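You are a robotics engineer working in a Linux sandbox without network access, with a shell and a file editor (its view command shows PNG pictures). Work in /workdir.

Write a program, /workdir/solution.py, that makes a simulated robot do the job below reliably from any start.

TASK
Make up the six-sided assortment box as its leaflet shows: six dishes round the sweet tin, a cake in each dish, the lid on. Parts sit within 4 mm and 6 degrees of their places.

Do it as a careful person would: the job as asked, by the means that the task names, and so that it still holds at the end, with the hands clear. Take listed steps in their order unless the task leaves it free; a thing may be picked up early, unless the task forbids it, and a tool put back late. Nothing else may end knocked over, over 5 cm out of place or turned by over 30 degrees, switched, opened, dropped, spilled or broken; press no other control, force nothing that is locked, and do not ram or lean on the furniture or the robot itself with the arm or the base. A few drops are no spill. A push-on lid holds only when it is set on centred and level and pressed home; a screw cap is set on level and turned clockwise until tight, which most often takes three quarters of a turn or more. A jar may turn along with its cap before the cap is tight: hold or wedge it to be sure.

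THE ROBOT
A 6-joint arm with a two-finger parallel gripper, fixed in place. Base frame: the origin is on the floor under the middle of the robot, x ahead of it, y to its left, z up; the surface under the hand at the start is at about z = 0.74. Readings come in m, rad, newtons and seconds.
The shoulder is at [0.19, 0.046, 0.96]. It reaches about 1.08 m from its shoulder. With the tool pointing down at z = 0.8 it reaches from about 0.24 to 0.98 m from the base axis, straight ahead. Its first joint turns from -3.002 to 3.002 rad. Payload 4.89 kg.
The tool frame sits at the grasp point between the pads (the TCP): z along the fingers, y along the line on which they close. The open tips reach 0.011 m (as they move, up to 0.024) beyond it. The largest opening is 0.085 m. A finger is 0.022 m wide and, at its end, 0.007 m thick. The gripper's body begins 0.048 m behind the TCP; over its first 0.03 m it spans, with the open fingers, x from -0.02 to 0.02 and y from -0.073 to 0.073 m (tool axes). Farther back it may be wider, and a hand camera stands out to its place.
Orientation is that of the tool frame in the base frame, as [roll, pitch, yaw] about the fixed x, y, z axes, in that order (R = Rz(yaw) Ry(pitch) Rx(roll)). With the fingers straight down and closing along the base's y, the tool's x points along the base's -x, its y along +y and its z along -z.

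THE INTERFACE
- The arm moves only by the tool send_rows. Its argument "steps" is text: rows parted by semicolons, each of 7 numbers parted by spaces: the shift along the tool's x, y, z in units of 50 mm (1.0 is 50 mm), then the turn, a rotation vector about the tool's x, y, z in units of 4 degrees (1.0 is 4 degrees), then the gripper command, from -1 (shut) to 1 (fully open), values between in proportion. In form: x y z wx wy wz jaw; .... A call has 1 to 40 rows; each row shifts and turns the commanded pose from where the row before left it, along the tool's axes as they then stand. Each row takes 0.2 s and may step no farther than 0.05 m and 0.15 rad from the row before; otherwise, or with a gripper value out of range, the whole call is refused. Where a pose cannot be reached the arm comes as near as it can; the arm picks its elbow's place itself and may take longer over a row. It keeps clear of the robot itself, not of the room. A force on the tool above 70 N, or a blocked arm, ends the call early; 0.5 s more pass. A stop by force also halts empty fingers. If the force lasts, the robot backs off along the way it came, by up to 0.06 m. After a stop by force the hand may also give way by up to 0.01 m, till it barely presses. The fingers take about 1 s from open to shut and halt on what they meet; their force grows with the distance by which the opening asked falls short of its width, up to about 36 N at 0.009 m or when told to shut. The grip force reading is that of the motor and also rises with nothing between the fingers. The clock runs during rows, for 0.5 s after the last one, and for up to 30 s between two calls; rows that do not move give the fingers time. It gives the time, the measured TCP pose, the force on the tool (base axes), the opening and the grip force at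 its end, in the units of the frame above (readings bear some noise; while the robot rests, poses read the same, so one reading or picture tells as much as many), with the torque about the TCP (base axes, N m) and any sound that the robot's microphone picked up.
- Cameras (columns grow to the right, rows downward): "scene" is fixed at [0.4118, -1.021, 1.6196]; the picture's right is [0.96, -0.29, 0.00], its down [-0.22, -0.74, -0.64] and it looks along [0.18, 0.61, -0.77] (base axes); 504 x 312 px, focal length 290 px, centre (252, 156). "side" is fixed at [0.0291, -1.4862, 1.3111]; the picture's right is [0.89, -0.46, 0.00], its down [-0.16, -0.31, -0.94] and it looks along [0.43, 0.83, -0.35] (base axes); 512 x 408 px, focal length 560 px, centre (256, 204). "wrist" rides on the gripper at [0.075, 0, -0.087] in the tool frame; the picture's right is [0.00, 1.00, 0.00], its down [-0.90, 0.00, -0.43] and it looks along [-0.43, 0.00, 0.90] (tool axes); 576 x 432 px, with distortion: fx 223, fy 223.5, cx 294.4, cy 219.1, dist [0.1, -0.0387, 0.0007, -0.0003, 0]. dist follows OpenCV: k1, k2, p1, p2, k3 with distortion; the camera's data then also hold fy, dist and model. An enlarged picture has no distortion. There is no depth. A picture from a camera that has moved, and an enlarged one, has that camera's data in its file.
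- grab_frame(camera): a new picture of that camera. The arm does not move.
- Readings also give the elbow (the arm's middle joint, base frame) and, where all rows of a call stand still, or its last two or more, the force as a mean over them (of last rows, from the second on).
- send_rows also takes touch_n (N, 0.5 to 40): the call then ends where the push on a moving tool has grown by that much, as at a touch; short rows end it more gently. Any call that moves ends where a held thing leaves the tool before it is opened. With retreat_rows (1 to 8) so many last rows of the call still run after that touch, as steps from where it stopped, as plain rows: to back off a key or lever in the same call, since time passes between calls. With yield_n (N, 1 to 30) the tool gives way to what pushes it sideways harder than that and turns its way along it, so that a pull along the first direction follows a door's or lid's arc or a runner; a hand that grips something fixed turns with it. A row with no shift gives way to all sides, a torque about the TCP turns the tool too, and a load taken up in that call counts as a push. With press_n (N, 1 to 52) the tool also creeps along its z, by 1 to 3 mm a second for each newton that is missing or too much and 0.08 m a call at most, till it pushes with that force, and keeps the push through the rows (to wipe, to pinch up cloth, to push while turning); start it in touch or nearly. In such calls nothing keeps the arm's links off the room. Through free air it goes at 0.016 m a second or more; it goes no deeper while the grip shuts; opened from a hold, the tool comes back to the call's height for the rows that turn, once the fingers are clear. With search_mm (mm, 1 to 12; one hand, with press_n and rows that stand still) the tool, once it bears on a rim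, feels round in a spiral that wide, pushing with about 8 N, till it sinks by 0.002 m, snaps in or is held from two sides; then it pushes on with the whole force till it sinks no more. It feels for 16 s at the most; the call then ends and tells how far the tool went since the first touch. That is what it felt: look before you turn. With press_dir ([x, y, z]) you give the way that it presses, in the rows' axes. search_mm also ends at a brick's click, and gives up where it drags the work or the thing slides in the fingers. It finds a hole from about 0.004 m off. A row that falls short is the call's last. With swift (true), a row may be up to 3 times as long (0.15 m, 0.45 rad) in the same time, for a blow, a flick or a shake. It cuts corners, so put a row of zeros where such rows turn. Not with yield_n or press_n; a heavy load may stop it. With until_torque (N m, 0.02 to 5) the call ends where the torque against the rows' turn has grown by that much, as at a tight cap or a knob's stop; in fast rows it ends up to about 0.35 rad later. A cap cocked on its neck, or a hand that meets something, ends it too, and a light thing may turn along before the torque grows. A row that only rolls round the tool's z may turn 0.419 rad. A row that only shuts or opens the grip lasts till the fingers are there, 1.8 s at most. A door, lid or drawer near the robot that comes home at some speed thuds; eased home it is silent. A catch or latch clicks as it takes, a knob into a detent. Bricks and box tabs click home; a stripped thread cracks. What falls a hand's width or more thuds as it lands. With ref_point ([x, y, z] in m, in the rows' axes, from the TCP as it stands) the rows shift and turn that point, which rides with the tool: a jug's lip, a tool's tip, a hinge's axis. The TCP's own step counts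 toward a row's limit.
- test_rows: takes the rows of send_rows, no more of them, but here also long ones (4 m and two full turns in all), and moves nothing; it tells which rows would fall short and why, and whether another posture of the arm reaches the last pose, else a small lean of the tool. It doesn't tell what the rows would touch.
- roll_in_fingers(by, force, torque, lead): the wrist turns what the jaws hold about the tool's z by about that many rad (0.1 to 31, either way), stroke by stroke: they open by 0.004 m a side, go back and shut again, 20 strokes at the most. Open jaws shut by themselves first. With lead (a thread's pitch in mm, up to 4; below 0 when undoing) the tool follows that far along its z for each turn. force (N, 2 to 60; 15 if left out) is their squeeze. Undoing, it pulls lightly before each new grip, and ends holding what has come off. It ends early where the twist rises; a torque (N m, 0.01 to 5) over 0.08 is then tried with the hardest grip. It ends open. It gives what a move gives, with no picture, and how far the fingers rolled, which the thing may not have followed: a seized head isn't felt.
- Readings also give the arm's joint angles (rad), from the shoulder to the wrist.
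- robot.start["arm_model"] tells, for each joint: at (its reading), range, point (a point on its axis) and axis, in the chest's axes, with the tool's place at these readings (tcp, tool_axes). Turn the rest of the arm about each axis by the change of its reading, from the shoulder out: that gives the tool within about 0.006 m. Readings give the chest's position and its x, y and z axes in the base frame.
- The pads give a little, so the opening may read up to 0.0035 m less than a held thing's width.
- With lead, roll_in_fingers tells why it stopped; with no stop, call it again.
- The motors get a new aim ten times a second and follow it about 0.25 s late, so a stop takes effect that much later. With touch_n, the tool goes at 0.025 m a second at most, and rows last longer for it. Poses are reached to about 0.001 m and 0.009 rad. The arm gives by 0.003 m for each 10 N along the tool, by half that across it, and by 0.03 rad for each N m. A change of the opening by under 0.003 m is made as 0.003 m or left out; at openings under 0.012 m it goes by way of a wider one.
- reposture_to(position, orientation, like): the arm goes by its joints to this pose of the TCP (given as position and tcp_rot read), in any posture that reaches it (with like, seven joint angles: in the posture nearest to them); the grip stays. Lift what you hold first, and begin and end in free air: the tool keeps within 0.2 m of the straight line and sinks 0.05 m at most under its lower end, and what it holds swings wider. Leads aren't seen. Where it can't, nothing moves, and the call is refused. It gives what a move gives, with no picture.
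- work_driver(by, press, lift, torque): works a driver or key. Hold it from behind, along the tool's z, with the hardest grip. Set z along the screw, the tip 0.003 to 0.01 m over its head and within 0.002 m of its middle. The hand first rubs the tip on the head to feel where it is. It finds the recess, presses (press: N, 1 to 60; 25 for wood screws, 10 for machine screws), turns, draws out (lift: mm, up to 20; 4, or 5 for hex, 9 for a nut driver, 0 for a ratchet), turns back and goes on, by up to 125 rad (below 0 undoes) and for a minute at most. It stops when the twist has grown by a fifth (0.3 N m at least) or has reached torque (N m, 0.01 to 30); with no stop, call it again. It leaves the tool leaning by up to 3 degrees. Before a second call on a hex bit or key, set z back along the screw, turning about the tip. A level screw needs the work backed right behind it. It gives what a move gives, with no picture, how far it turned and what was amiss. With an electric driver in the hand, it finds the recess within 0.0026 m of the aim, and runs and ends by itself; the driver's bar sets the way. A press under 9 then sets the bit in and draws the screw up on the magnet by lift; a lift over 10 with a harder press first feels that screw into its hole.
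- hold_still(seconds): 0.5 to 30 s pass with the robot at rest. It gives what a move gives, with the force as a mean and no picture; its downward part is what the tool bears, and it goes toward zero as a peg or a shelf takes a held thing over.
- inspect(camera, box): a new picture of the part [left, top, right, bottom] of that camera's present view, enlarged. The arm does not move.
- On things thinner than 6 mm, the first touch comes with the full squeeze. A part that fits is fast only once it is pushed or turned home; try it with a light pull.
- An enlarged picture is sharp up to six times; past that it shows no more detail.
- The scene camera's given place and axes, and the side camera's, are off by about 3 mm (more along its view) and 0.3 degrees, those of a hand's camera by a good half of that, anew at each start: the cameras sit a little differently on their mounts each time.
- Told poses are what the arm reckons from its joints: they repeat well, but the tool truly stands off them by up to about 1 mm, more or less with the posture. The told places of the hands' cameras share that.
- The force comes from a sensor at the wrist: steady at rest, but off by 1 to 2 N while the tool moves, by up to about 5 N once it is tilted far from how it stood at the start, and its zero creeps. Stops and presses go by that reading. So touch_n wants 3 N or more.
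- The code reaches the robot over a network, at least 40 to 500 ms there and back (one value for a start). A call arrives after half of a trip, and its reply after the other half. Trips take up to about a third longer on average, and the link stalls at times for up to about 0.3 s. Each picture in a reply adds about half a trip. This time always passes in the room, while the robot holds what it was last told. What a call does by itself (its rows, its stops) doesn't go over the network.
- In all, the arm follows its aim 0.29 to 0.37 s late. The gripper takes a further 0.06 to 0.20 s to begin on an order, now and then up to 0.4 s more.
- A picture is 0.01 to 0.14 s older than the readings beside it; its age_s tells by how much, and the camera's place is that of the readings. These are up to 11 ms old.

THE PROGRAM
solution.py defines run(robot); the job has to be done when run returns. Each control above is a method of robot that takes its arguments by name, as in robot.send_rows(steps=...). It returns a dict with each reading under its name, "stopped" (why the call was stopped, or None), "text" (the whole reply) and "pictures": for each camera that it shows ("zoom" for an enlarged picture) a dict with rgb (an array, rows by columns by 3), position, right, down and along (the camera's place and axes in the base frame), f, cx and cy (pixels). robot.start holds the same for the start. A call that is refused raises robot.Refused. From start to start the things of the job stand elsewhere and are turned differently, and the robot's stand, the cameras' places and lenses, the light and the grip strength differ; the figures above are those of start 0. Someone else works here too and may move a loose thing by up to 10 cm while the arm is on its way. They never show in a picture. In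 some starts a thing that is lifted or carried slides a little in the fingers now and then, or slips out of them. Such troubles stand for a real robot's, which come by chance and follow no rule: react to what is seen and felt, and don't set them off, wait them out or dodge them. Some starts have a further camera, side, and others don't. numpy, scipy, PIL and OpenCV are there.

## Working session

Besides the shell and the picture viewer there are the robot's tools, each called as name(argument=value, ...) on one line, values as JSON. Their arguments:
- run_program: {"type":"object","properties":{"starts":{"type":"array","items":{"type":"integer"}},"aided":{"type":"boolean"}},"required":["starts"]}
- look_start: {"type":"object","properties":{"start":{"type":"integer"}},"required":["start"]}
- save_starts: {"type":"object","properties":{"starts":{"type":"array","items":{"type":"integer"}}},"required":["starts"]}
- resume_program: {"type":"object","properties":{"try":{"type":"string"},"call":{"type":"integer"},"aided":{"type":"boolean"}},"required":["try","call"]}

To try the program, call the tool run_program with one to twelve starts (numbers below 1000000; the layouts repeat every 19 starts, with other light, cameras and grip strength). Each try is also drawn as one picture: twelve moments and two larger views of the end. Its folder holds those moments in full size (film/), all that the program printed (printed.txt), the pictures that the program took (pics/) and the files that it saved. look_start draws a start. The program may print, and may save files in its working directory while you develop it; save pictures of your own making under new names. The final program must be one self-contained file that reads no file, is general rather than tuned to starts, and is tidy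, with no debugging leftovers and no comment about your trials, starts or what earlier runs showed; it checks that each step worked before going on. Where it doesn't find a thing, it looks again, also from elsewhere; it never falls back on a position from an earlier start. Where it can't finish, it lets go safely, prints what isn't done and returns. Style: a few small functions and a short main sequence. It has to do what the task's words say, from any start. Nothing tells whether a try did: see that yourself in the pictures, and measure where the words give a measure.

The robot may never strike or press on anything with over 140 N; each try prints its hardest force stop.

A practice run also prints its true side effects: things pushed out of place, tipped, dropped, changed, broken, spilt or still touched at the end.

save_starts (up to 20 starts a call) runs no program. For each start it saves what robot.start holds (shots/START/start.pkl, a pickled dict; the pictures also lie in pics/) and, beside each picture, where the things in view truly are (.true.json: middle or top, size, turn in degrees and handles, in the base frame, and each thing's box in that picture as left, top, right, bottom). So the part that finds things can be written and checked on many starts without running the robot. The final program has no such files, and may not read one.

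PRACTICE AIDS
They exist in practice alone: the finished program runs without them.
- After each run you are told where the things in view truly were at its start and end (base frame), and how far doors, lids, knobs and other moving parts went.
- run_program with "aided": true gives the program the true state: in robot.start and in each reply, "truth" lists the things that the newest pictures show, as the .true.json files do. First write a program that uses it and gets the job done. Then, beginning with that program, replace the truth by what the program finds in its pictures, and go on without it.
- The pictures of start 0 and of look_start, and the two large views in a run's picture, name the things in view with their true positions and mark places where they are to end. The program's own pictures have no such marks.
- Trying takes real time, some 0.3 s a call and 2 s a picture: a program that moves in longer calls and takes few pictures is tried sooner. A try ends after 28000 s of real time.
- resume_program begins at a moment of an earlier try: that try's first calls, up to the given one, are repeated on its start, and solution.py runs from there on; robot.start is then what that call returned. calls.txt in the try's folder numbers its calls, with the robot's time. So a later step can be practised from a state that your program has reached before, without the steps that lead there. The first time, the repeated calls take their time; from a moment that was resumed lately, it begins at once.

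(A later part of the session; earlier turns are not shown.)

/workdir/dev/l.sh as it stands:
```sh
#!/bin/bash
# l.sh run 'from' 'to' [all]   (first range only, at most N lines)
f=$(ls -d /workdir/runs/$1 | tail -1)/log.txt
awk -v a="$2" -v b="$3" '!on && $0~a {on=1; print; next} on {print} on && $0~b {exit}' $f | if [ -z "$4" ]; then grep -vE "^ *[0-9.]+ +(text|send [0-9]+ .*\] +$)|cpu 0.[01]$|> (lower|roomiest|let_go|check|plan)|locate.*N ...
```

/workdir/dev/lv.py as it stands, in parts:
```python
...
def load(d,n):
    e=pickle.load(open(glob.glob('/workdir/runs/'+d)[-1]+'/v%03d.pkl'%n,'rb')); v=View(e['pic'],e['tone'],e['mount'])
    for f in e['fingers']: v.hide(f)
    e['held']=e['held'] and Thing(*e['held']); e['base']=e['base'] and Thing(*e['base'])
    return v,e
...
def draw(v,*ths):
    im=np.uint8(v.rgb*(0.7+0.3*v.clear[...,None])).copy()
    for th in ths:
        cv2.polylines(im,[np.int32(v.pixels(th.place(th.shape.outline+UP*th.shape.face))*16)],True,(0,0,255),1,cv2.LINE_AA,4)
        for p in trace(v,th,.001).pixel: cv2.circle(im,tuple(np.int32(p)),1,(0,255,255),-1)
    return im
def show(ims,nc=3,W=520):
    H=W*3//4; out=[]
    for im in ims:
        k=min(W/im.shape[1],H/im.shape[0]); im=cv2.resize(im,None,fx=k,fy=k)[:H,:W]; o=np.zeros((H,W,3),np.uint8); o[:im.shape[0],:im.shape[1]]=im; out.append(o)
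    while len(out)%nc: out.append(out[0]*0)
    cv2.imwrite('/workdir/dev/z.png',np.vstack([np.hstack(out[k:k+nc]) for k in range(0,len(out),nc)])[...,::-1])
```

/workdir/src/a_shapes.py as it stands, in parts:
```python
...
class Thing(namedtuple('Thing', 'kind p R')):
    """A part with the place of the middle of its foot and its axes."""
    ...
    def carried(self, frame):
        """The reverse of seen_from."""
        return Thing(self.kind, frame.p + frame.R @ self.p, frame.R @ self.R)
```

run_program(starts=[29,30,31,32,33,34,35,36,37,25])

```text
start 29: the program ran to its end; ended at 761 s after 402 calls; force stops 0; side effects: none; picture: runs/023_start29/film.png
truly, at the start (base frame, m): assortment box base middle [0.763, 0.049, 0.752], turned -89.0 degrees; wedge dish middle [0.518, 0.314, 0.749], turned -10.0 degrees; wedge dish middle [0.474, 0.44, 0.749], turned 177.0 degrees; wedge dish middle [0.678, 0.276, 0.749], turned 111.0 degrees; wedge dish middle [0.658, 0.445, 0.749], turned -28.0 degrees; wedge dish middle [0.838, 0.282, 0.749], turned -95.0 degrees; wedge dish middle [0.946, 0.442, 0.749], turned 142.0 degrees; lotus cake middle [0.573, 0.159, 0.755], turned 121.0 degrees; mung bean cake middle [0.469, -0.017, 0.755], turned -169.0 degrees; taro cake middle [0.497, 0.22, 0.755], turned -123.0 degrees; lotus cake middle [0.389, -0.231, 0.755], turned -159.0 degrees; mung bean cake middle [0.459, 0.058, 0.755], turned 48.0 degrees; taro cake middle [0.462, -0.096, 0.755], turned 140.0 degrees; round sweet tin middle [0.661, -0.388, 0.762], turned -104.0 degrees; assortment box lid middle [0.792, -0.269, 0.778], turned -65.0 degrees
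truly, at the end (base frame, m): assortment box base middle [0.763, 0.051, 0.752], turned -89.0 degrees; wedge dish middle [0.693, 0.05, 0.754], turned 91.0 degrees; wedge dish middle [0.798, -0.01, 0.754], turned -149.0 degrees; wedge dish middle [0.796, 0.112, 0.754], turned -29.0 degrees; wedge dish middle [0.728, -0.01, 0.754], turned 151.0 degrees; wedge dish middle [0.727, 0.111, 0.754], turned 31.0 degrees; wedge dish middle [0.832, 0.05, 0.754], turned -89.0 degrees; lotus cake middle [0.799, 0.116, 0.764], turned 92.0 degrees; mung bean cake middle [0.802, -0.012, 0.764], turned -149.0 degrees; taro cake middle [0.688, 0.05, 0.764], turned -150.0 degrees; lotus cake middle [0.726, -0.014, 0.764], turned -150.0 degrees; mung bean cake middle [0.725, 0.115, 0.764], turned 31.0 degrees; taro cake middle [0.84, 0.052, 0.764], turned 151.0 degrees; round sweet tin middle [0.764, 0.053, 0.767], turned -99.0 degrees; assortment box lid middle [0.763, 0.051, 0.79], turned -89.0 degrees; assortment box leaflet middle [1.0, 0.121, 0.873], turned -89.0 degrees
Part 4: the dish no longer lies where it was.
Part 4: the move was stopped: stopped in row 5: the held thing left the tool; the commanded pose is now the measured one.
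Part 5: the move was stopped: stopped in row 7: the held thing left the tool; the commanded pose is now the measured one.
t 760.3 views 127 packed 14

start 30: the program ran to its end; ended at 561 s after 323 calls; force stops 0; side effects: none; picture: runs/023_start30/film.png
truly, at the start (base frame, m): assortment box base middle [0.767, -0.408, 0.752], turned -85.0 degrees; wedge dish middle [0.569, -0.175, 0.749], turned -171.0 degrees; wedge dish middle [0.595, -0.018, 0.749], turned 97.0 degrees; wedge dish middle [0.72, -0.17, 0.749], turned 84.0 degrees; wedge dish middle [0.736, 0.0, 0.749], turned -100.0 degrees; wedge dish middle [0.825, -0.171, 0.749], turned -83.0 degrees; wedge dish middle [0.98, -0.042, 0.749], turned 165.0 degrees; lotus cake middle [0.489, -0.479, 0.755], turned 57.0 degrees; mung bean cake middle [0.479, -0.402, 0.755], turned 89.0 degrees; taro cake middle [0.591, -0.3, 0.755], turned 35.0 degrees; lotus cake middle [0.395, -0.604, 0.755], turned -60.0 degrees; mung bean cake middle [0.471, -0.336, 0.755], turned 80.0 degrees; taro cake middle [0.556, -0.599, 0.761], turned 39.0 degrees; round sweet tin middle [0.698, -0.699, 0.762], turned -114.0 degrees; assortment box lid middle [0.78, -0.685, 0.778], turned -60.0 degrees; cake board middle [0.582, -0.61, 0.743], turned -90.0 degrees
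truly, at the end (base frame, m): assortment box base middle [0.767, -0.407, 0.752], turned -85.0 degrees; wedge dish middle [0.728, -0.349, 0.754], turned 35.0 degrees; wedge dish middle [0.697, -0.412, 0.754], turned 95.0 degrees; wedge dish middle [0.797, -0.344, 0.754], turned -25.0 degrees; wedge dish middle [0.737, -0.468, 0.754], turned 155.0 degrees; wedge dish middle [0.837, -0.401, 0.754], turned -85.0 degrees; wedge dish middle [0.806, -0.465, 0.754], turned -145.0 degrees; lotus cake middle [0.844, -0.4, 0.764], turned 95.0 degrees; mung bean cake middle [0.799, -0.339, 0.764], turned 96.0 degrees; taro cake middle [0.725, -0.345, 0.764], turned 35.0 degrees; lotus cake middle [0.692, -0.413, 0.764], turned -25.0 degrees; mung bean cake middle [0.736, -0.476, 0.764], turned 94.0 degrees; taro cake middle [0.81, -0.468, 0.764], turned 36.0 degrees; round sweet tin middle [0.767, -0.406, 0.767], turned -109.0 degrees; assortment box lid middle [0.767, -0.407, 0.79], turned -85.0 degrees; assortment box leaflet middle [1.014, -0.4, 0.873], turned -90.0 degrees
t 560.5 views 96 packed 14

start 31: the program ran to its end; ended at 674 s after 420 calls; force stops 0; side effects: none; picture: runs/023_start31/film.png
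truly, at the start (base frame, m): assortment box base middle [0.759, 0.036, 0.752], turned -87.0 degrees; wedge dish middle [0.508, 0.334, 0.749], turned -1.0 degrees; wedge dish middle [0.521, 0.485, 0.749], turned 172.0 degrees; wedge dish middle [0.952, 0.389, 0.749], turned 52.0 degrees; wedge dish middle [0.656, 0.349, 0.749], turned -102.0 degrees; wedge dish middle [0.779, 0.27, 0.749], turned -92.0 degrees; wedge dish middle [0.795, 0.448, 0.749], turned 110.0 degrees; lotus cake middle [0.509, -0.3, 0.755], turned -145.0 degrees; mung bean cake middle [0.486, -0.207, 0.755], turned 97.0 degrees; taro cake middle [0.571, -0.117, 0.761], turned -173.0 degrees; lotus cake middle [0.464, -0.021, 0.755], turned 25.0 degrees; mung bean cake middle [0.584, 0.178, 0.755], turned -72.0 degrees; taro cake middle [0.399, -0.331, 0.755], turned 131.0 degrees; round sweet tin middle [0.765, -0.302, 0.762], turned -121.0 degrees; assortment box lid middle [0.78, -0.235, 0.778], turned -60.0 degrees
truly, at the end (base frame, m): assortment box base middle [0.761, 0.036, 0.752], turned -87.0 degrees; wedge dish middle [0.723, 0.096, 0.754], turned 33.0 degrees; wedge dish middle [0.691, 0.034, 0.754], turned 93.0 degrees; wedge dish middle [0.797, -0.023, 0.754], turned -147.0 degrees; wedge dish middle [0.794, 0.098, 0.754], turned -27.0 degrees; wedge dish middle [0.831, 0.039, 0.754], turned -87.0 degrees; wedge dish middle [0.728, -0.026, 0.754], turned 153.0 degrees; lotus cake middle [0.688, 0.034, 0.764], turned -149.0 degrees; mung bean cake middle [0.727, -0.031, 0.764], turned 93.0 degrees; taro cake middle [0.72, 0.099, 0.764], turned -148.0 degrees; lotus cake middle [0.837, 0.039, 0.764], turned 32.0 degrees; mung bean cake middle [0.797, 0.103, 0.764], turned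 -88.0 degrees; taro cake middle [0.801, -0.027, 0.764], turned 153.0 degrees; round sweet tin middle [0.761, 0.037, 0.767], turned -119.0 degrees; assortment box lid middle [0.761, 0.036, 0.79], turned -88.0 degrees; assortment box leaflet middle [1.014, 0.05, 0.873], turned -90.0 degrees
Part 2: the dish no longer lies where it was.
Part 7: the move was stopped: stopped in row 5: the held thing left the tool; the commanded pose is now the measured one.
t 673.8 views 132 packed 14

start 32: the program ran to its end; ended at 624 s after 393 calls; force stops 0; side effects: none; picture: runs/023_start32/film.png
truly, at the start (base frame, m): assortment box base middle [0.775, 0.099, 0.752], turned -88.0 degrees; wedge dish middle [0.548, 0.327, 0.749], turned -170.0 degrees; wedge dish middle [0.591, 0.472, 0.749], turned -63.0 degrees; wedge dish middle [0.723, 0.319, 0.749], turned 86.0 degrees; wedge dish middle [0.711, 0.492, 0.749], turned -88.0 degrees; wedge dish middle [0.827, 0.327, 0.749], turned -91.0 degrees; wedge dish middle [0.852, 0.502, 0.749], turned 55.0 degrees; lotus cake middle [0.57, 0.206, 0.755], turned -12.0 degrees; mung bean cake middle [0.454, -0.001, 0.755], turned 130.0 degrees; taro cake middle [0.592, 0.1, 0.761], turned 117.0 degrees; lotus cake middle [0.446, -0.119, 0.755], turned -24.0 degrees; mung bean cake middle [0.56, -0.147, 0.761], turned 148.0 degrees; taro cake middle [0.408, -0.267, 0.755], turned 129.0 degrees; round sweet tin middle [0.749, -0.34, 0.762], turned -72.0 degrees; assortment box lid middle [0.78, -0.185, 0.778], turned -60.0 degrees; cake board middle [0.582, -0.11, 0.743], turned -90.0 degrees
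truly, at the end (base frame, m): assortment box base middle [0.773, 0.1, 0.752], turned -88.0 degrees; wedge dish middle [0.737, 0.16, 0.754], turned 32.0 degrees; wedge dish middle [0.703, 0.098, 0.754], turned 92.0 degrees; wedge dish middle [0.843, 0.104, 0.754], turned -88.0 degrees; wedge dish middle [0.739, 0.039, 0.754], turned 152.0 degrees; wedge dish middle [0.806, 0.162, 0.754], turned -28.0 degrees; wedge dish middle [0.811, 0.041, 0.754], turned -148.0 degrees; lotus cake middle [0.848, 0.104, 0.764], turned -28.0 degrees; mung bean cake middle [0.806, 0.168, 0.764], turned 151.0 degrees; taro cake middle [0.732, 0.164, 0.764], turned 152.0 degrees; lotus cake middle [0.699, 0.099, 0.764], turned -28.0 degrees; mung bean cake middle [0.739, 0.034, 0.764], turned 151.0 degrees; taro cake middle [0.814, 0.038, 0.764], turned 152.0 degrees; round sweet tin middle [0.773, 0.103, 0.767], turned -73.0 degrees; assortment box lid middle [0.773, 0.1, 0.79], turned -87.0 degrees; assortment box leaflet middle [1.014, 0.1, 0.873], turned -90.0 degrees
Part 1: the dish hangs askew in the fingers.
t 623.8 views 114 packed 14

start 33: the program ran to its end; ended at 604 s after 338 calls; force stops 0; side effects: none; picture: runs/023_start33/film.png
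truly, at the start (base frame, m): assortment box base middle [0.756, -0.033, 0.752], turned -90.0 degrees; wedge dish middle [0.611, 0.193, 0.749], turned -94.0 degrees; wedge dish middle [0.464, 0.33, 0.749], turned 137.0 degrees; wedge dish middle [0.928, 0.365, 0.749], turned -74.0 degrees; wedge dish middle [0.715, 0.362, 0.749], turned 87.0 degrees; wedge dish middle [0.769, 0.223, 0.749], turned -160.0 degrees; wedge dish middle [0.819, 0.38, 0.749], turned 93.0 degrees; lotus cake middle [0.502, -0.049, 0.755], turned 112.0 degrees; mung bean cake middle [0.434, -0.216, 0.755], turned 84.0 degrees; taro cake middle [0.491, 0.051, 0.755], turned -73.0 degrees; lotus cake middle [0.49, -0.129, 0.755], turned 84.0 degrees; mung bean cake middle [0.476, -0.357, 0.755], turned -124.0 degrees; taro cake middle [0.472, -0.504, 0.755], turned -46.0 degrees; round sweet tin middle [0.781, -0.314, 0.762], turned -106.0 degrees; assortment box lid middle [0.78, -0.285, 0.778], turned -60.0 degrees; cake board middle [0.582, -0.21, 0.743], turned -90.0 degrees
truly, at the end (base frame, m): assortment box base middle [0.758, -0.034, 0.752], turned -90.0 degrees; wedge dish middle [0.794, 0.026, 0.754], turned -30.0 degrees; wedge dish middle [0.689, -0.033, 0.754], turned 90.0 degrees; wedge dish middle [0.793, -0.094, 0.754], turned -150.0 degrees; wedge dish middle [0.723, 0.027, 0.754], turned 30.0 degrees; wedge dish middle [0.828, -0.034, 0.754], turned -90.0 degrees; wedge dish middle [0.722, -0.094, 0.754], turned 150.0 degrees; lotus cake middle [0.833, -0.034, 0.764], turned 90.0 degrees; mung bean cake middle [0.795, 0.031, 0.764], turned 89.0 degrees; taro cake middle [0.721, 0.031, 0.764], turned -91.0 degrees; lotus cake middle [0.683, -0.034, 0.764], turned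 93.0 degrees; mung bean cake middle [0.722, -0.099, 0.764], turned -90.0 degrees; taro cake middle [0.796, -0.098, 0.764], turned -30.0 degrees; round sweet tin middle [0.758, -0.034, 0.767], turned -106.0 degrees; assortment box lid middle [0.758, -0.034, 0.79], turned -89.0 degrees; assortment box leaflet middle [1.014, 0.0, 0.873], turned -90.0 degrees
t 603.5 views 100 packed 14

start 34: the program ran to its end; ended at 500 s after 330 calls; force stops 0; side effects: none; picture: runs/023_start34/film.png
truly, at the start (base frame, m): assortment box base middle [0.815, 0.027, 0.752], turned -88.0 degrees; wedge dish middle [0.592, 0.255, 0.749], turned -154.0 degrees; wedge dish middle [0.542, 0.405, 0.749], turned 139.0 degrees; wedge dish middle [0.731, 0.261, 0.749], turned 91.0 degrees; wedge dish middle [0.757, 0.468, 0.749], turned -89.0 degrees; wedge dish middle [0.869, 0.287, 0.749], turned -85.0 degrees; wedge dish middle [1.0, 0.394, 0.749], turned -102.0 degrees; lotus cake middle [0.469, -0.099, 0.755], turned 51.0 degrees; mung bean cake middle [0.632, -0.274, 0.761], turned -90.0 degrees; taro cake middle [0.504, -0.017, 0.755], turned -131.0 degrees; lotus cake middle [0.63, 0.075, 0.759], turned -80.0 degrees; mung bean cake middle [0.539, 0.103, 0.755], turned 104.0 degrees; taro cake middle [0.478, -0.313, 0.755], turned -158.0 degrees; round sweet tin middle [0.442, -0.202, 0.762], turned -83.0 degrees; assortment box lid middle [0.83, -0.235, 0.778], turned -60.0 degrees
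truly, at the end (base frame, m): assortment box base middle [0.817, 0.028, 0.752], turned -89.0 degrees; wedge dish middle [0.851, 0.088, 0.754], turned -29.0 degrees; wedge dish middle [0.78, 0.087, 0.754], turned 31.0 degrees; wedge dish middle [0.886, 0.029, 0.754], turned -89.0 degrees; wedge dish middle [0.783, -0.034, 0.754], turned 151.0 degrees; wedge dish middle [0.747, 0.027, 0.754], turned 91.0 degrees; wedge dish middle [0.854, -0.032, 0.754], turned -149.0 degrees; lotus cake middle [0.741, 0.026, 0.764], turned 31.0 degrees; mung bean cake middle [0.78, -0.039, 0.764], turned -89.0 degrees; taro cake middle [0.778, 0.091, 0.764], turned -148.0 degrees; lotus cake middle [0.892, 0.031, 0.764], turned -89.0 degrees; mung bean cake middle [0.854, 0.094, 0.764], turned 91.0 degrees; taro cake middle [0.857, -0.037, 0.764], turned -149.0 degrees; round sweet tin middle [0.815, 0.027, 0.767], turned -85.0 degrees; assortment box lid middle [0.817, 0.028, 0.79], turned -89.0 degrees; assortment box leaflet middle [1.064, 0.05, 0.873], turned -90.0 degrees
Part 13: the move was stopped: stopped in row 19: the held thing left the tool; the commanded pose is now the measured one.
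t 500.3 views 97 packed 14

start 35: the program ran to its end; ended at 724 s after 371 calls; force stops 0; side effects: none; picture: runs/023_start35/film.png
truly, at the start (base frame, m): assortment box base middle [0.774, -0.315, 0.752], turned -90.0 degrees; wedge dish middle [0.482, 0.016, 0.749], turned -95.0 degrees; wedge dish middle [0.592, -0.008, 0.749], turned -85.0 degrees; wedge dish middle [0.708, -0.076, 0.749], turned 73.0 degrees; wedge dish middle [0.714, 0.087, 0.749], turned -102.0 degrees; wedge dish middle [0.856, -0.055, 0.749], turned -86.0 degrees; wedge dish middle [0.923, 0.117, 0.749], turned 123.0 degrees; lotus cake middle [0.565, -0.144, 0.755], turned 59.0 degrees; mung bean cake middle [0.449, -0.34, 0.755], turned -77.0 degrees; taro cake middle [0.506, -0.229, 0.755], turned -98.0 degrees; lotus cake middle [0.549, -0.349, 0.76], turned -118.0 degrees; mung bean cake middle [0.572, -0.623, 0.761], turned -109.0 degrees; taro cake middle [0.543, -0.702, 0.759], turned 139.0 degrees; round sweet tin middle [0.73, -0.634, 0.762], turned -94.0 degrees; assortment box lid middle [0.78, -0.585, 0.778], turned -60.0 degrees; flat sweet carton middle [0.74, 0.27, 0.785], turned 0.0 degrees
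truly, at the end (base frame, m): assortment box base middle [0.772, -0.314, 0.752], turned -90.0 degrees; wedge dish middle [0.702, -0.314, 0.754], turned 90.0 degrees; wedge dish middle [0.736, -0.254, 0.754], turned 30.0 degrees; wedge dish middle [0.806, -0.255, 0.754], turned -30.0 degrees; wedge dish middle [0.736, -0.374, 0.754], turned 151.0 degrees; wedge dish middle [0.841, -0.316, 0.754], turned -89.0 degrees; wedge dish middle [0.807, -0.375, 0.754], turned -149.0 degrees; lotus cake middle [0.696, -0.315, 0.764], turned 31.0 degrees; mung bean cake middle [0.808, -0.25, 0.764], turned -89.0 degrees; taro cake middle [0.734, -0.251, 0.764], turned -89.0 degrees; lotus cake middle [0.847, -0.315, 0.764], turned -90.0 degrees; mung bean cake middle [0.734, -0.38, 0.764], turned -150.0 degrees; taro cake middle [0.81, -0.381, 0.764], turned 90.0 degrees; round sweet tin middle [0.772, -0.313, 0.767], turned -93.0 degrees; assortment box lid middle [0.772, -0.314, 0.79], turned -89.0 degrees; assortment box leaflet middle [1.014, -0.3, 0.873], turned -90.0 degrees
t 723.4 views 111 packed 14

start 36: the program ran to its end; ended at 509 s after 327 calls; force stops 0; side effects: none; picture: runs/023_start36/film.png
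truly, at the start (base frame, m): assortment box base middle [0.757, -0.12, 0.752], turned -94.0 degrees; wedge dish middle [0.545, 0.137, 0.749], turned -10.0 degrees; wedge dish middle [0.465, 0.288, 0.749], turned 133.0 degrees; wedge dish middle [0.697, 0.147, 0.749], turned 104.0 degrees; wedge dish middle [0.687, 0.32, 0.749], turned -180.0 degrees; wedge dish middle [0.843, 0.132, 0.749], turned -93.0 degrees; wedge dish middle [0.881, 0.294, 0.749], turned -155.0 degrees; lotus cake middle [0.575, -0.088, 0.761], turned 95.0 degrees; mung bean cake middle [0.509, -0.175, 0.755], turned -8.0 degrees; taro cake middle [0.582, 0.041, 0.755], turned 44.0 degrees; lotus cake middle [0.462, -0.245, 0.755], turned 152.0 degrees; mung bean cake middle [0.449, -0.012, 0.755], turned 153.0 degrees; taro cake middle [0.49, -0.355, 0.755], turned 36.0 degrees; round sweet tin middle [0.493, -0.564, 0.762], turned 31.0 degrees; assortment box lid middle [0.78, -0.385, 0.778], turned -60.0 degrees; cake board middle [0.582, -0.31, 0.743], turned -90.0 degrees
truly, at the end (base frame, m): assortment box base middle [0.756, -0.122, 0.752], turned -94.0 degrees; wedge dish middle [0.725, -0.059, 0.754], turned 26.0 degrees; wedge dish middle [0.717, -0.18, 0.754], turned 146.0 degrees; wedge dish middle [0.795, -0.064, 0.754], turned -34.0 degrees; wedge dish middle [0.687, -0.116, 0.754], turned 86.0 degrees; wedge dish middle [0.826, -0.127, 0.754], turned -94.0 degrees; wedge dish middle [0.787, -0.185, 0.754], turned -154.0 degrees; lotus cake middle [0.832, -0.127, 0.764], turned 86.0 degrees; mung bean cake middle [0.799, -0.059, 0.764], turned 27.0 degrees; taro cake middle [0.722, -0.055, 0.764], turned 26.0 degrees; lotus cake middle [0.681, -0.117, 0.764], turned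 146.0 degrees; mung bean cake middle [0.715, -0.185, 0.764], turned 146.0 degrees; taro cake middle [0.79, -0.189, 0.764], turned 25.0 degrees; round sweet tin middle [0.757, -0.122, 0.767], turned 27.0 degrees; assortment box lid middle [0.757, -0.122, 0.79], turned -34.0 degrees; assortment box leaflet middle [1.014, -0.1, 0.873], turned -90.0 degrees
Part 4: the dish no longer lies where it was.
t 508.7 views 98 packed 14

start 37: the program ran to its end; ended at 724 s after 404 calls; force stops 0; side effects: none; picture: runs/023_start37/film.png
truly, at the start (base frame, m): assortment box base middle [0.768, -0.408, 0.752], turned -87.0 degrees; wedge dish middle [0.447, -0.235, 0.749], turned 135.0 degrees; wedge dish middle [0.708, 0.0, 0.749], turned 127.0 degrees; wedge dish middle [0.659, -0.181, 0.749], turned 81.0 degrees; wedge dish middle [0.506, 0.018, 0.749], turned -84.0 degrees; wedge dish middle [0.834, -0.159, 0.749], turned -90.0 degrees; wedge dish middle [0.939, -0.058, 0.749], turned 83.0 degrees; lotus cake middle [0.572, -0.496, 0.761], turned -101.0 degrees; mung bean cake middle [0.487, -0.841, 0.755], turned -144.0 degrees; taro cake middle [0.471, -0.386, 0.755], turned 79.0 degrees; lotus cake middle [0.565, -0.656, 0.761], turned -16.0 degrees; mung bean cake middle [0.549, -0.58, 0.76], turned 150.0 degrees; taro cake middle [0.411, -0.624, 0.755], turned -10.0 degrees; round sweet tin middle [0.774, -0.705, 0.762], turned -104.0 degrees; assortment box lid middle [0.779, -0.701, 0.778], turned -61.0 degrees; cake board middle [0.582, -0.61, 0.743], turned -90.0 degrees
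truly, at the end (base frame, m): assortment box base middle [0.769, -0.407, 0.752], turned -87.0 degrees; wedge dish middle [0.732, -0.348, 0.754], turned 33.0 degrees; wedge dish middle [0.699, -0.41, 0.754], turned 93.0 degrees; wedge dish middle [0.802, -0.345, 0.754], turned -27.0 degrees; wedge dish middle [0.737, -0.469, 0.754], turned 153.0 degrees; wedge dish middle [0.839, -0.404, 0.754], turned -87.0 degrees; wedge dish middle [0.807, -0.466, 0.754], turned -147.0 degrees; lotus cake middle [0.844, -0.403, 0.764], turned -87.0 degrees; mung bean cake middle [0.487, -0.841, 0.755], turned -144.0 degrees; taro cake middle [0.471, -0.386, 0.755], turned 79.0 degrees; lotus cake middle [0.565, -0.656, 0.761], turned -16.0 degrees; mung bean cake middle [0.549, -0.58, 0.76], turned 150.0 degrees; taro cake middle [0.411, -0.624, 0.755], turned -10.0 degrees; round sweet tin middle [0.769, -0.407, 0.767], turned -101.0 degrees; assortment box lid middle [0.54, -0.205, 0.778], turned -61.0 degrees; cake board middle [0.582, -0.61, 0.743], turned -90.0 degrees
Part 2: the move was stopped: stopped in row 11: the held thing left the tool; the commanded pose is now the measured one.
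Part 4: the move was stopped: stopped in row 9: the held thing left the tool; the commanded pose is now the measured one.
Part 6: the move was stopped: stopped in row 5: the held thing left the tool; the commanded pose is now the measured one.
Part 9: the mung no longer lies where it was.
Part 9: the mung no longer lies where it was.
Part 9: the mung no longer lies where it was.
Part 9: the mung no longer lies where it was.
Part 9: the mung no longer lies where it was.
Part 9: the mung no longer lies where it was.
Part 9: the mung no longer lies where it was.
Part 9: the mung no longer lies where it was.
Part 9: the mung no longer lies where it was.
Part 9: the mung no longer lies where it was.
Part 9: the mung no longer lies where it was.
Part 9: the mung no longer lies where it was.
Not done: the mung could not be put in its place. Still to pack: mung, taro, lotus, mung, taro, lid
t 723.9 views 136 packed 8

start 25: the program ran to its end; ended at 682 s after 353 calls; force stops 0; side effects: none; picture: runs/023_start25/film.png
truly, at the start (base frame, m): assortment box base middle [0.768, -0.329, 0.752], turned -87.0 degrees; wedge dish middle [0.455, -0.205, 0.749], turned -179.0 degrees; wedge dish middle [0.614, 0.078, 0.749], turned 96.0 degrees; wedge dish middle [0.708, -0.085, 0.749], turned -172.0 degrees; wedge dish middle [0.74, 0.049, 0.749], turned -87.0 degrees; wedge dish middle [0.398, -0.074, 0.749], turned -82.0 degrees; wedge dish middle [1.017, -0.003, 0.749], turned -103.0 degrees; lotus cake middle [0.587, -0.364, 0.761], turned -98.0 degrees; mung bean cake middle [0.54, -0.463, 0.759], turned 75.0 degrees; taro cake middle [0.491, -0.318, 0.755], turned -124.0 degrees; lotus cake middle [0.483, -0.75, 0.755], turned 176.0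 degrees; mung bean cake middle [0.479, -0.393, 0.755], turned -71.0 degrees; taro cake middle [0.451, -0.647, 0.755], turned 104.0 degrees; round sweet tin middle [0.71, -0.749, 0.762], turned -56.0 degrees; assortment box lid middle [0.78, -0.585, 0.778], turned -60.0 degrees; flat sweet carton middle [0.74, 0.27, 0.785], turned 0.0 degrees
truly, at the end (base frame, m): assortment box base middle [0.767, -0.327, 0.752], turned -87.0 degrees; wedge dish middle [0.73, -0.268, 0.754], turned 33.0 degrees; wedge dish middle [0.734, -0.389, 0.754], turned 153.0 degrees; wedge dish middle [0.836, -0.326, 0.754], turned -88.0 degrees; wedge dish middle [0.8, -0.265, 0.754], turned -27.0 degrees; wedge dish middle [0.697, -0.33, 0.754], turned 93.0 degrees; wedge dish middle [0.804, -0.387, 0.754], turned -147.0 degrees; lotus cake middle [0.842, -0.324, 0.764], turned -88.0 degrees; mung bean cake middle [0.802, -0.261, 0.764], turned 153.0 degrees; taro cake middle [0.727, -0.264, 0.764], turned -88.0 degrees; lotus cake middle [0.692, -0.331, 0.764], turned 152.0 degrees; mung bean cake middle [0.733, -0.393, 0.764], turned -87.0 degrees; taro cake middle [0.808, -0.392, 0.764], turned 91.0 degrees; round sweet tin middle [0.767, -0.328, 0.767], turned -53.0 degrees; assortment box lid middle [0.767, -0.327, 0.79], turned -87.0 degrees; assortment box leaflet middle [1.014, -0.3, 0.873], turned -90.0 degrees
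Part 6: the dish no longer lies where it was.
Part 10: the move was stopped: stopped in row 5: the held thing left the tool; the commanded pose is now the measured one.
Part 14: the lid does not go down into its place.
t 681.7 views 101 packed 14
```

```bash
cd /workdir; N=40 dev/l.sh 023_start37 '> fill 8' 'zzz'
```

```text
 581.0 > fill 8
 581.0 > examine mung(545.4 -581.1 z0.0 y0.0 t0.0)
 584.4 settle#102 locate mung(546.4 -580.1 z0.0 y0.0 t0.0) -> mung(554.7 -580.3 z11.6 y1.0 t22.9) 1.00 0.88 0.62
 584.4 < examine mung(554.7 -580.3 z11.6 y1.0 t22.9) cpu 0.2
 584.4 > pick_up mung(554.7 -580.3 z11.6 y1.0 t22.9) [542 -580 z52.4 h0.00 l0.16 r-0.00]
 587.7 fit#103 pick_up mung(556.6 -580.4 z6.3 y1.0 t22.9) q0.42 d [-0.4 -0. -5.6] [0. 0. 0.]
 587.7 ! pick_up the mung no longer lies where it was
 587.7 > free_hand
 589.8 > review
 593.1 fit#104 refind_base base(768.4 -407.7 z0.0 y3.0 t0.0) q1.00 d [-0.2 -0. 0. ] [0. 0. 0.]
 593.1 < review . cpu 0.3
 593.1 > examine mung(554.7 -580.3 z11.6 y1.0 t22.9)
 596.6 settle#105 locate mung(546.7 -580.3 z0.0 y0.0 t0.0) -> mung(556.3 -580.2 z12.8 y0.0 t25.8) 1.00 0.79 0.79
 596.6 < examine mung(556.3 -580.2 z12.8 y0.0 t25.8) cpu 0.3
 596.6 > pick_up mung(556.3 -580.2 z12.8 y0.0 t25.8) [541 -580 z52.9 h0.00 l0.21 r0.00]
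 600.1 fit#106 pick_up mung(556.2 -580.2 z13.6 y0.0 t25.8) q0.29 d [ 0.2 -0.1 0.8] [0. 0. 0.]
 600.1 ! pick_up the mung no longer lies where it was
 600.1 > free_hand
 602.2 > review
 605.5 fit#107 refind_base base(768.5 -407.4 z0.0 y3.0 t0.0) q1.00 d [0.1 0.2 0. ] [0. 0. 0.]
 605.5 < review . cpu 0.3
 605.5 > examine mung(556.3 -580.2 z12.8 y0.0 t25.8)
 609.0 settle#108 locate mung(546.3 -580.2 z0.0 y0.0 t0.0) -> mung(556.3 -580.3 z12.8 y0.0 t25.8) 1.00 0.79 0.79
 609.0 < examine mung(556.3 -580.3 z12.8 y0.0 t25.8) cpu 0.2
 609.0 > pick_up mung(556.3 -580.3 z12.8 y0.0 t25.8) [541 -580 z52.9 h0.00 l0.21 r0.00]
 612.2 fit#109 pick_up mung(556.2 -580.4 z13.2 y0.0 t25.8) q0.38 d [ 0.1 -0.1 0.4] [0. 0. 0.]
 612.2 ! pick_up the mung no longer lies where it was
 612.2 > free_hand
 614.3 > review
 617.6 fit#110 refind_base base(768.7 -407.4 z0.0 y3.1 t0.0) q1.00 d [ 0.2 -0. 0. ] [0. 0. 0.]
 617.6 < review . cpu 0.2
 617.6 > examine mung(556.3 -580.3 z12.8 y0.0 t25.8)
 621.0 settle#111 locate mung(546.3 -580.3 z0.0 y0.0 t0.0) -> mung(556.7 -580.4 z13.2 y1.0 t25.8) 1.00 0.79 0.79
 621.0 < examine mung(556.7 -580.4 z13.2 y1.0 t25.8) cpu 0.3
 621.0 > pick_up mung(556.7 -580.4 z13.2 y1.0 t25.8) [542 -580 z53.2 h0.00 l0.21 r-0.00]
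 624.5 fit#112 pick_up mung(556.7 -580.5 z13.3 y1.0 t25.8) q0.38 d [ 0.1 -0. 0.1] [0. 0. 0.]
 624.5 ! pick_up the mung no longer lies where it was
 624.5 > free_hand
 626.5 > review
 629.9 fit#113 refind_base base(768.4 -407.4 z0.0 y3.0 t0.0) q1.00 d [-0.3 0. 0. ] [ 0. 0. -0.1]
```

```bash
cd /workdir && N=60 dev/l.sh 023_start32 '> fill 6' '> fill 7' | tail -32; N=70 dev/l.sh 023_start25 '> fill 13' 'zzz' | grep -v "send 1 "
```

```text
 303.3 > pick_up lid(779.5 -183.5 z0.0 y31.1 t0.0) [780 -183 z79.5 h1.05 l-0.00 r0.00]
 310.3 fit#59 pick_up knob(779.1 -183.5 z-0.4 y31.1 t0.0) q1.00 d [-0.4 0.2 -0.4] [0. 0. 0.]
 312.9 send 8 [779 -184 z79.1 h1.05 l0.00 r0.00] gap 55/55.2 F0.1 err [-0.2 -0.3 0.3] [-1.8 -3.1 5.4] f [0.1 0. 0.1] T 
 318.0 fit#60 see_held knob(778.0 -183.3 z44.8 y31.2 t0.2) q1.00 d [-0.1 0.2 -0.1] [ 0. 0. -0.]
 318.0 fit#60 see_held lid(778.0 -183.0 z44.8 y31.0 t0.3) q0.50 d [0.2 0.3 0. ] [ 0.3 -0.2 -0.2]
 323.5 fit#61 see_held knob(667.8 385.1 z30.7 y30.9 t0.3) q1.00 d [-0.1 0.2 -0.1] [ 0. -0. 0.]
 323.5 fit#61 see_held lid(668.1 385.7 z30.7 y30.2 t1.0) q0.87 d [0.6 0.4 0. ] [ 0.4 -0.5 -0.6]
 326.8 send 12 [665 385 z80.1 h1.07 l-0.01 r-0.01] gap 18/26.8 F42.8 err [0.2 0.3 0.6] [-1.2 1.6 -5.5] f [0. 0. 0.2] T 
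 330.8 > examine tin(749.7 -338.4 z0.0 y0.0 t0.0)
 335.4 settle#62 locate tin(747.7 -338.4 z0.0 y0.0 t0.0) -> tin(747.8 -338.4 z0.0 y0.6 t0.0) 1.00 1.00 1.00
 335.4 > pick_up tin(747.8 -338.4 z0.0 y0.6 t0.0) [748 -338 z47.4 h1.05 l-0.00 r0.00]
 337.8 fit#63 pick_up tin(747.5 -338.6 z0.1 y0.6 t0.0) q1.00 d [-0.3 -0.2 0.1] [0. 0. 0.]
 340.3 send 8 [748 -339 z47.5 h1.05 l0.00 r0.00] gap 80/80.0 F0.1 err [-0.2 0.1 0.4] [-0.3 -8.6 -3.6] f [ 0.7 -0.3 0.1] T 
 345.2 fit#64 see_held tin(746.9 -337.6 z44.4 y0.6 t0.1) q0.94 d [-0.8 0.8 -0.4] [0.1 0.1 0. ]
 345.2 > seat tin(0.0 0.0 z-735.0 y0.0 t0.0) 6
 349.7 fit#65 see_held tin(769.0 100.3 z35.2 y2.0 t0.3) q0.75 d [-1.5 -2.3 -0. ] [-0.3 0.2 -0. ]
 349.7 fit#65 seat base(771.4 101.5 z0.0 y2.1 t0.0) q0.83 d [-0.6 -0.5 0. ] [0. 0. 0.]
 353.6 send 11 [773 103 z53.4 h1.07 l0.01 r-0.01] gap 53/56.8 F20.5 err [-0.5 0.1 5.5] [ 2.5 -3.1 -3. ] f [ 0.9 -0.2 0.6] T STOP stopped in row 10: the force on the tool 
 356.2 fit#66 see_held tin(771.2 101.0 z34.6 y2.5 t0.4) q0.69 d [-0.4 -0.1 -0.3] [-0. 0.1 -0. ]
 356.2 fit#66 seat base(771.2 101.6 z0.0 y2.1 t0.0) q0.83 d [-0.2 0.1 0. ] [ 0. 0. -0.]
 360.2 send 11 [773 103 z53.7 h1.07 l0.01 r-0.01] gap 53/56.8 F21.2 err [-0.3 0.7 5.1] [ 2.1 -2. -1.6] f [ 0.6 -0.3 0.6] T STOP stopped in row 11: the force on the tool c
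 362.9 fit#67 see_held tin(771.8 101.7 z35.3 y2.0 t0.2) q0.62 d [ 0.3 -0.2 -0. ] [-0. -0. -0.]
 362.9 fit#67 seat base(771.6 101.5 z0.0 y2.1 t0.0) q0.95 d [ 0.4 -0.1 0. ] [ 0. 0. -0.]
 366.9 send 11 [773 103 z53.8 h1.07 l0.01 r-0.01] gap 53/56.8 F20.8 err [0.3 0.2 5. ] [ 1.3 -2.4 -1.5] f [1. 0.2 0.9] T STOP stopped in row 10: the force on the tool chan
 369.6 fit#68 see_held tin(772.0 101.3 z35.2 y2.5 t0.1) q0.62 d [-0.2 0. -0.1] [-0. 0. -0.]
 369.6 fit#68 seat base(771.4 101.4 z0.0 y2.1 t0.0) q0.83 d [-0.2 -0.1 0. ] [0. 0. 0.]
 373.5 send 11 [773 103 z53.9 h1.07 l0.01 r-0.01] gap 53/56.8 F21.0 err [-1. 0.7 4.7] [-4.5 7.1 -2.6] f [0.9 0.1 1.4] T STOP stopped in row 11: the force on the tool chan
 377.8 < seat tin(770.1 101.9 z9.7 y2.0 t0.5) cpu 0.3
 377.8 > review 6
 379.8 fit#69 refind_base base(771.9 101.8 z0.0 y2.1 t0.0) q1.00 d [0.5 0.4 0. ] [0. 0. 0.]
 379.8 settle#69 review tin(770.5 102.3 z9.7 y2.0 t0.5) -> tin(771.7 103.5 z5.0 y2.0 t0.0) 1.00 1.00 1.00
 379.8 > fill 7
 580.5 > fill 13
 580.5 > examine lid(780.4 -585.0 z0.0 y29.3 t0.0)
 584.3 settle#89 locate knob(779.4 -585.0 z0.0 y0.0 t0.0) -> lid(780.8 -584.9 z0.0 y30.0 t0.0) 0.92 0.92 0.88 0.46
 584.3 < examine lid(780.8 -584.9 z0.0 y30.0 t0.0) cpu 0.2
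 584.3 > pick_up lid(780.8 -584.9 z0.0 y30.0 t0.0) [779 -584 z80.6 h-0.26 l0.12 r0.00]
 587.7 fit#90 pick_up knob(780.5 -584.9 z-0.1 y30.0 t0.0) q1.00 d [-0.2 0.1 -0.1] [0. 0. 0.]
 591.0 send 9 [778 -584 z80.6 h-0.26 l0.12 r0.00] gap 55/55.2 F0.1 err [-0.7 0.5 0.1] [2.3 2.5 2.4] f [ 1.2 -0.4 -0.5] T 
 596.5 fit#91 see_held knob(780.8 -584.5 z44.2 y30.0 t0.1) q1.00 d [-0.3 0.7 -0.5] [ 0. -0. -0.]
 596.5 fit#91 see_held lid(780.5 -584.4 z44.2 y30.0 t0.3) q0.47 d [-0.2 0.2 0. ] [ 0.2 0.2 -0. ]
 596.5 > seat lid(0.0 0.0 z-728.0 y0.0 t0.0) 13
 600.4 fit#92 see_held knob(768.9 -327.8 z40.5 y2.8 t0.1) q1.00 d [ 0.3 -0. -0.2] [-0. 0. -0.]
 600.4 fit#92 see_held lid(768.9 -327.6 z40.5 y2.9 t0.1) q0.57 d [ 0. 0.2 -0. ] [ 0.2 -0. 0.1]
 600.4 fit#92 seat base(768.2 -328.0 z0.0 y2.5 t0.0) q0.80 d [-0.6 -0.1 0. ] [ 0. 0. -0.]
 605.1 send 11 [766 -326 z93.7 h-0.74 l0.12 r-0.00] gap 18/26.4 F26.5 err [ 0.6 -0.5 6.8] [-6.7 -7.5 -1.8] f [ 3.1 -0.8 -2.8] T STOP stopped in row 10: the force on the t
 608.3 fit#93 see_held knob(768.2 -328.0 z41.8 y2.4 t0.1) q0.00 d [0. 0. 0.] [-0. -0. -0.]
 608.3 fit#93 see_held lid(768.5 -328.2 z41.8 y2.2 t0.2) q0.33 d [ 0.2 -0.2 0. ] [-0.2 -0.2 -0.2]
 608.3 fit#93 seat base(767.8 -327.6 z0.0 y2.6 t0.0) q0.67 d [-0.4 0.4 0. ] [0. 0. 0.1]
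 612.9 send 11 [766 -326 z93.7 h-0.74 l0.12 r-0.00] gap 18/26.4 F26.7 err [ 1.1 -0.5 6.9] [ 0. -0.1 -3.4] f [ 1.8 0.1 -1.9] T STOP stopped in row 10: the force on the too
 616.0 fit#94 see_held knob(767.3 -326.9 z41.7 y2.4 t0.1) q0.00 d [-0.8 0.8 -0.4] [-0. -0. -0.]
 616.0 fit#94 see_held lid(768.9 -328.3 z42.1 y2.2 t0.8) q0.37 d [ 0.7 -0.7 0. ] [-0.6 -0.6 -0.2]
 616.0 fit#94 seat base(767.7 -327.5 z0.0 y2.6 t0.0) q0.67 d [-0.1 0.1 0. ] [ 0. 0. -0.]
 620.8 send 11 [766 -326 z93.7 h-0.74 l0.12 r-0.00] gap 18/26.4 F26.5 err [ 1.2 -0.5 6.7] [-2.8 -0.2 -3.3] f [ 1.9 -0.7 -2.3] T STOP stopped in row 10: the force on the t
 623.9 fit#95 see_held knob(768.3 -327.7 z42.1 y2.8 t0.0) q0.00 d [0. 0. 0.] [-0. 0. 0.]
 623.9 fit#95 see_held lid(767.9 -327.1 z42.1 y2.5 t0.7) q0.20 d [-0.4 0.6 0. ] [ 0.6 0.3 -0.4]
 623.9 fit#95 seat base(767.5 -327.6 z0.0 y2.6 t0.0) q0.82 d [-0.2 -0.1 0. ] [0. 0. 0.]
 628.6 send 11 [766 -326 z93.7 h-0.74 l0.12 r-0.00] gap 18/26.4 F26.5 err [ 0.8 -0.4 7.4] [-0.6 -0.9 -4.5] f [ 2.4 -0.3 -2.7] T STOP stopped in row 10: the force on the t
 630.0 ! seat the lid does not go down into its place
 630.0 > free_hand
 639.6 send 12 [778 -584 z81.7 h-0.26 l0.12 r-0.00] gap 18/26.4 F26.5 err [-0. 0.2 2.1] [ 1.2 -0.4 6.7] f [ 1.1 0. -1.4] T STOP stopped in row 12: the force on the tool c
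 644.1 > review
 647.1 fit#96 refind_base base(767.6 -327.7 z0.0 y2.6 t0.0) q1.00 d [ 0.1 -0.1 0. ] [ 0. 0. -0.]
 647.1 settle#96 review mung(732.8 -392.9 z9.5 y2.7 t0.3) -> mung(733.0 -393.2 z8.4 y2.7 t0.3) 1.00 1.00 1.00
 647.1 < review . cpu 0.7
 647.1 > examine lid(780.5 -584.9 z-0.1 y30.0 t0.0)
 651.0 settle#97 locate knob(775.5 -583.9 z0.0 y0.0 t0.0) -> lid(776.4 -583.5 z0.0 y30.5 t0.0) 0.92 0.92 0.92 0.56
 651.0 < examine lid(776.4 -583.5 z0.0 y30.5 t0.0) cpu 0.2
 651.0 > pick_up lid(776.4 -583.5 z0.0 y30.5 t0.0) [774 -583 z80.6 h-0.26 l0.12 r0.00]
 653.9 fit#98 pick_up knob(776.2 -583.4 z0.2 y30.5 t0.0) q1.00 d [-0.1 0.2 0.2] [0. 0. 0.]
 656.9 send 8 [774 -583 z80.8 h-0.26 l0.12 r0.00] gap 55/55.2 F0.1 err [-0.4 0.6 0.5] [-1.4 -3.8 2.2] f [1.2 0.5 0.6] T 
 662.5 fit#99 see_held knob(777.1 -583.5 z45.0 y30.5 t0.1) q1.00 d [ 0.3 -0.3 -0.2] [ 0. -0. -0.]
 662.5 fit#99 see_held lid(777.0 -583.5 z45.0 y30.7 t0.2) q0.48 d [ 0. 0.1 -0. ] [0.1 0. 0.3]
 662.5 > seat lid(0.0 0.0 z-728.0 y0.0 t0.0) 13
 666.4 fit#100 see_held knob(765.8 -327.1 z41.3 y2.9 t0.2) q1.00 d [ 0.1 0.3 -0.4] [ 0. -0. -0.]
 666.4 fit#100 see_held lid(766.0 -327.1 z41.3 y2.7 t0.2) q0.45 d [0.1 0. 0. ] [ 0. -0.1 -0.2]
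 666.4 fit#100 seat base(767.5 -327.4 z0.0 y2.6 t0.0) q0.93 d [-0.1 0.3 0. ] [0. 0. 0.]
 671.4 send 11 [765 -325 z93.3 h-0.76 l0.12 r-0.00] gap 18/26.4 F26.3 err [-0.3 0.4 -0.1] [-2.3 -3.5 2.5] f [ 1.2 0.2 -1.9] T 
 674.4 send 10 [765 -325 z93.3 h-0.76 l0.12 r-0.00] gap 18/26.4 F26.9 err [ 0.6 -0.3 -0.8] [-0.7 -5. 2.7] f [0.8 0.2 7.9] {'press_n': 12, 'press_dir': [np.float64(0.12765
 679.5 > review 13
 681.7 fit#101 refind_base base(767.7 -327.6 z0.0 y2.6 t0.0) q1.00 d [ 0.2 -0.2 0. ] [ 0. 0. -0.]
 681.7 settle#101 review knob(768.7 -328.0 z11.2 y2.7 t0.3) -> lid(768.1 -327.0 z12.0 y1.8 t0.0) 1.00 1.00 1.00 0.30
```

```bash
cd /workdir && N=26 dev/l.sh 023_start32 '> fill 0' 'free_hand' | grep -E "see_held|seat|!" ; cat > dev/t2.py <<'E'
exec(open('/workdir/dev/lv.py').read())
ims=[]
for run,n in (('023_start32',64),('023_start32',65),('023_start25',92),('023_start25',93),('023_start32',17),('023_start32',18)):
    v,e=load(run,n)
    if not e['held']: print(run,n,e['who']); continue
    th=e['held'].carried(Thing('a',e['p'],e['R']))
    if th.kind=='lid': th=th._replace(kind='knob')
    ims.append(draw(v,th))
for n in (102,103,105): ims.append(draw(load('023_start37',n)[0]))
show(ims,3,520)
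E
python dev/t2.py
```

```text
 60.7 fit#16 see_held dish(721.7 319.1 z45.6 y176.5 t0.3) q1.00 d [0. 0.2 1.1] [-0.1 0. 0.3]
 60.7 > seat dish(70.0 0.0 z-735.0 y0.0 t0.0) 0
 67.2 fit#17 see_held dish(843.2 105.8 z34.1 y2.4 t2.9) q0.45 d [-0.1 2.6 -1.5] [3. 0.5 0.3]
 67.2 fit#17 seat base(773.9 100.6 z0.0 y2.5 t0.0) q0.91 d [-0.1 -0.3 0. ] [0. 0. 0.3]
 67.2 ! seat the dish hangs askew in the fingers
023_start32 18 look_over
```

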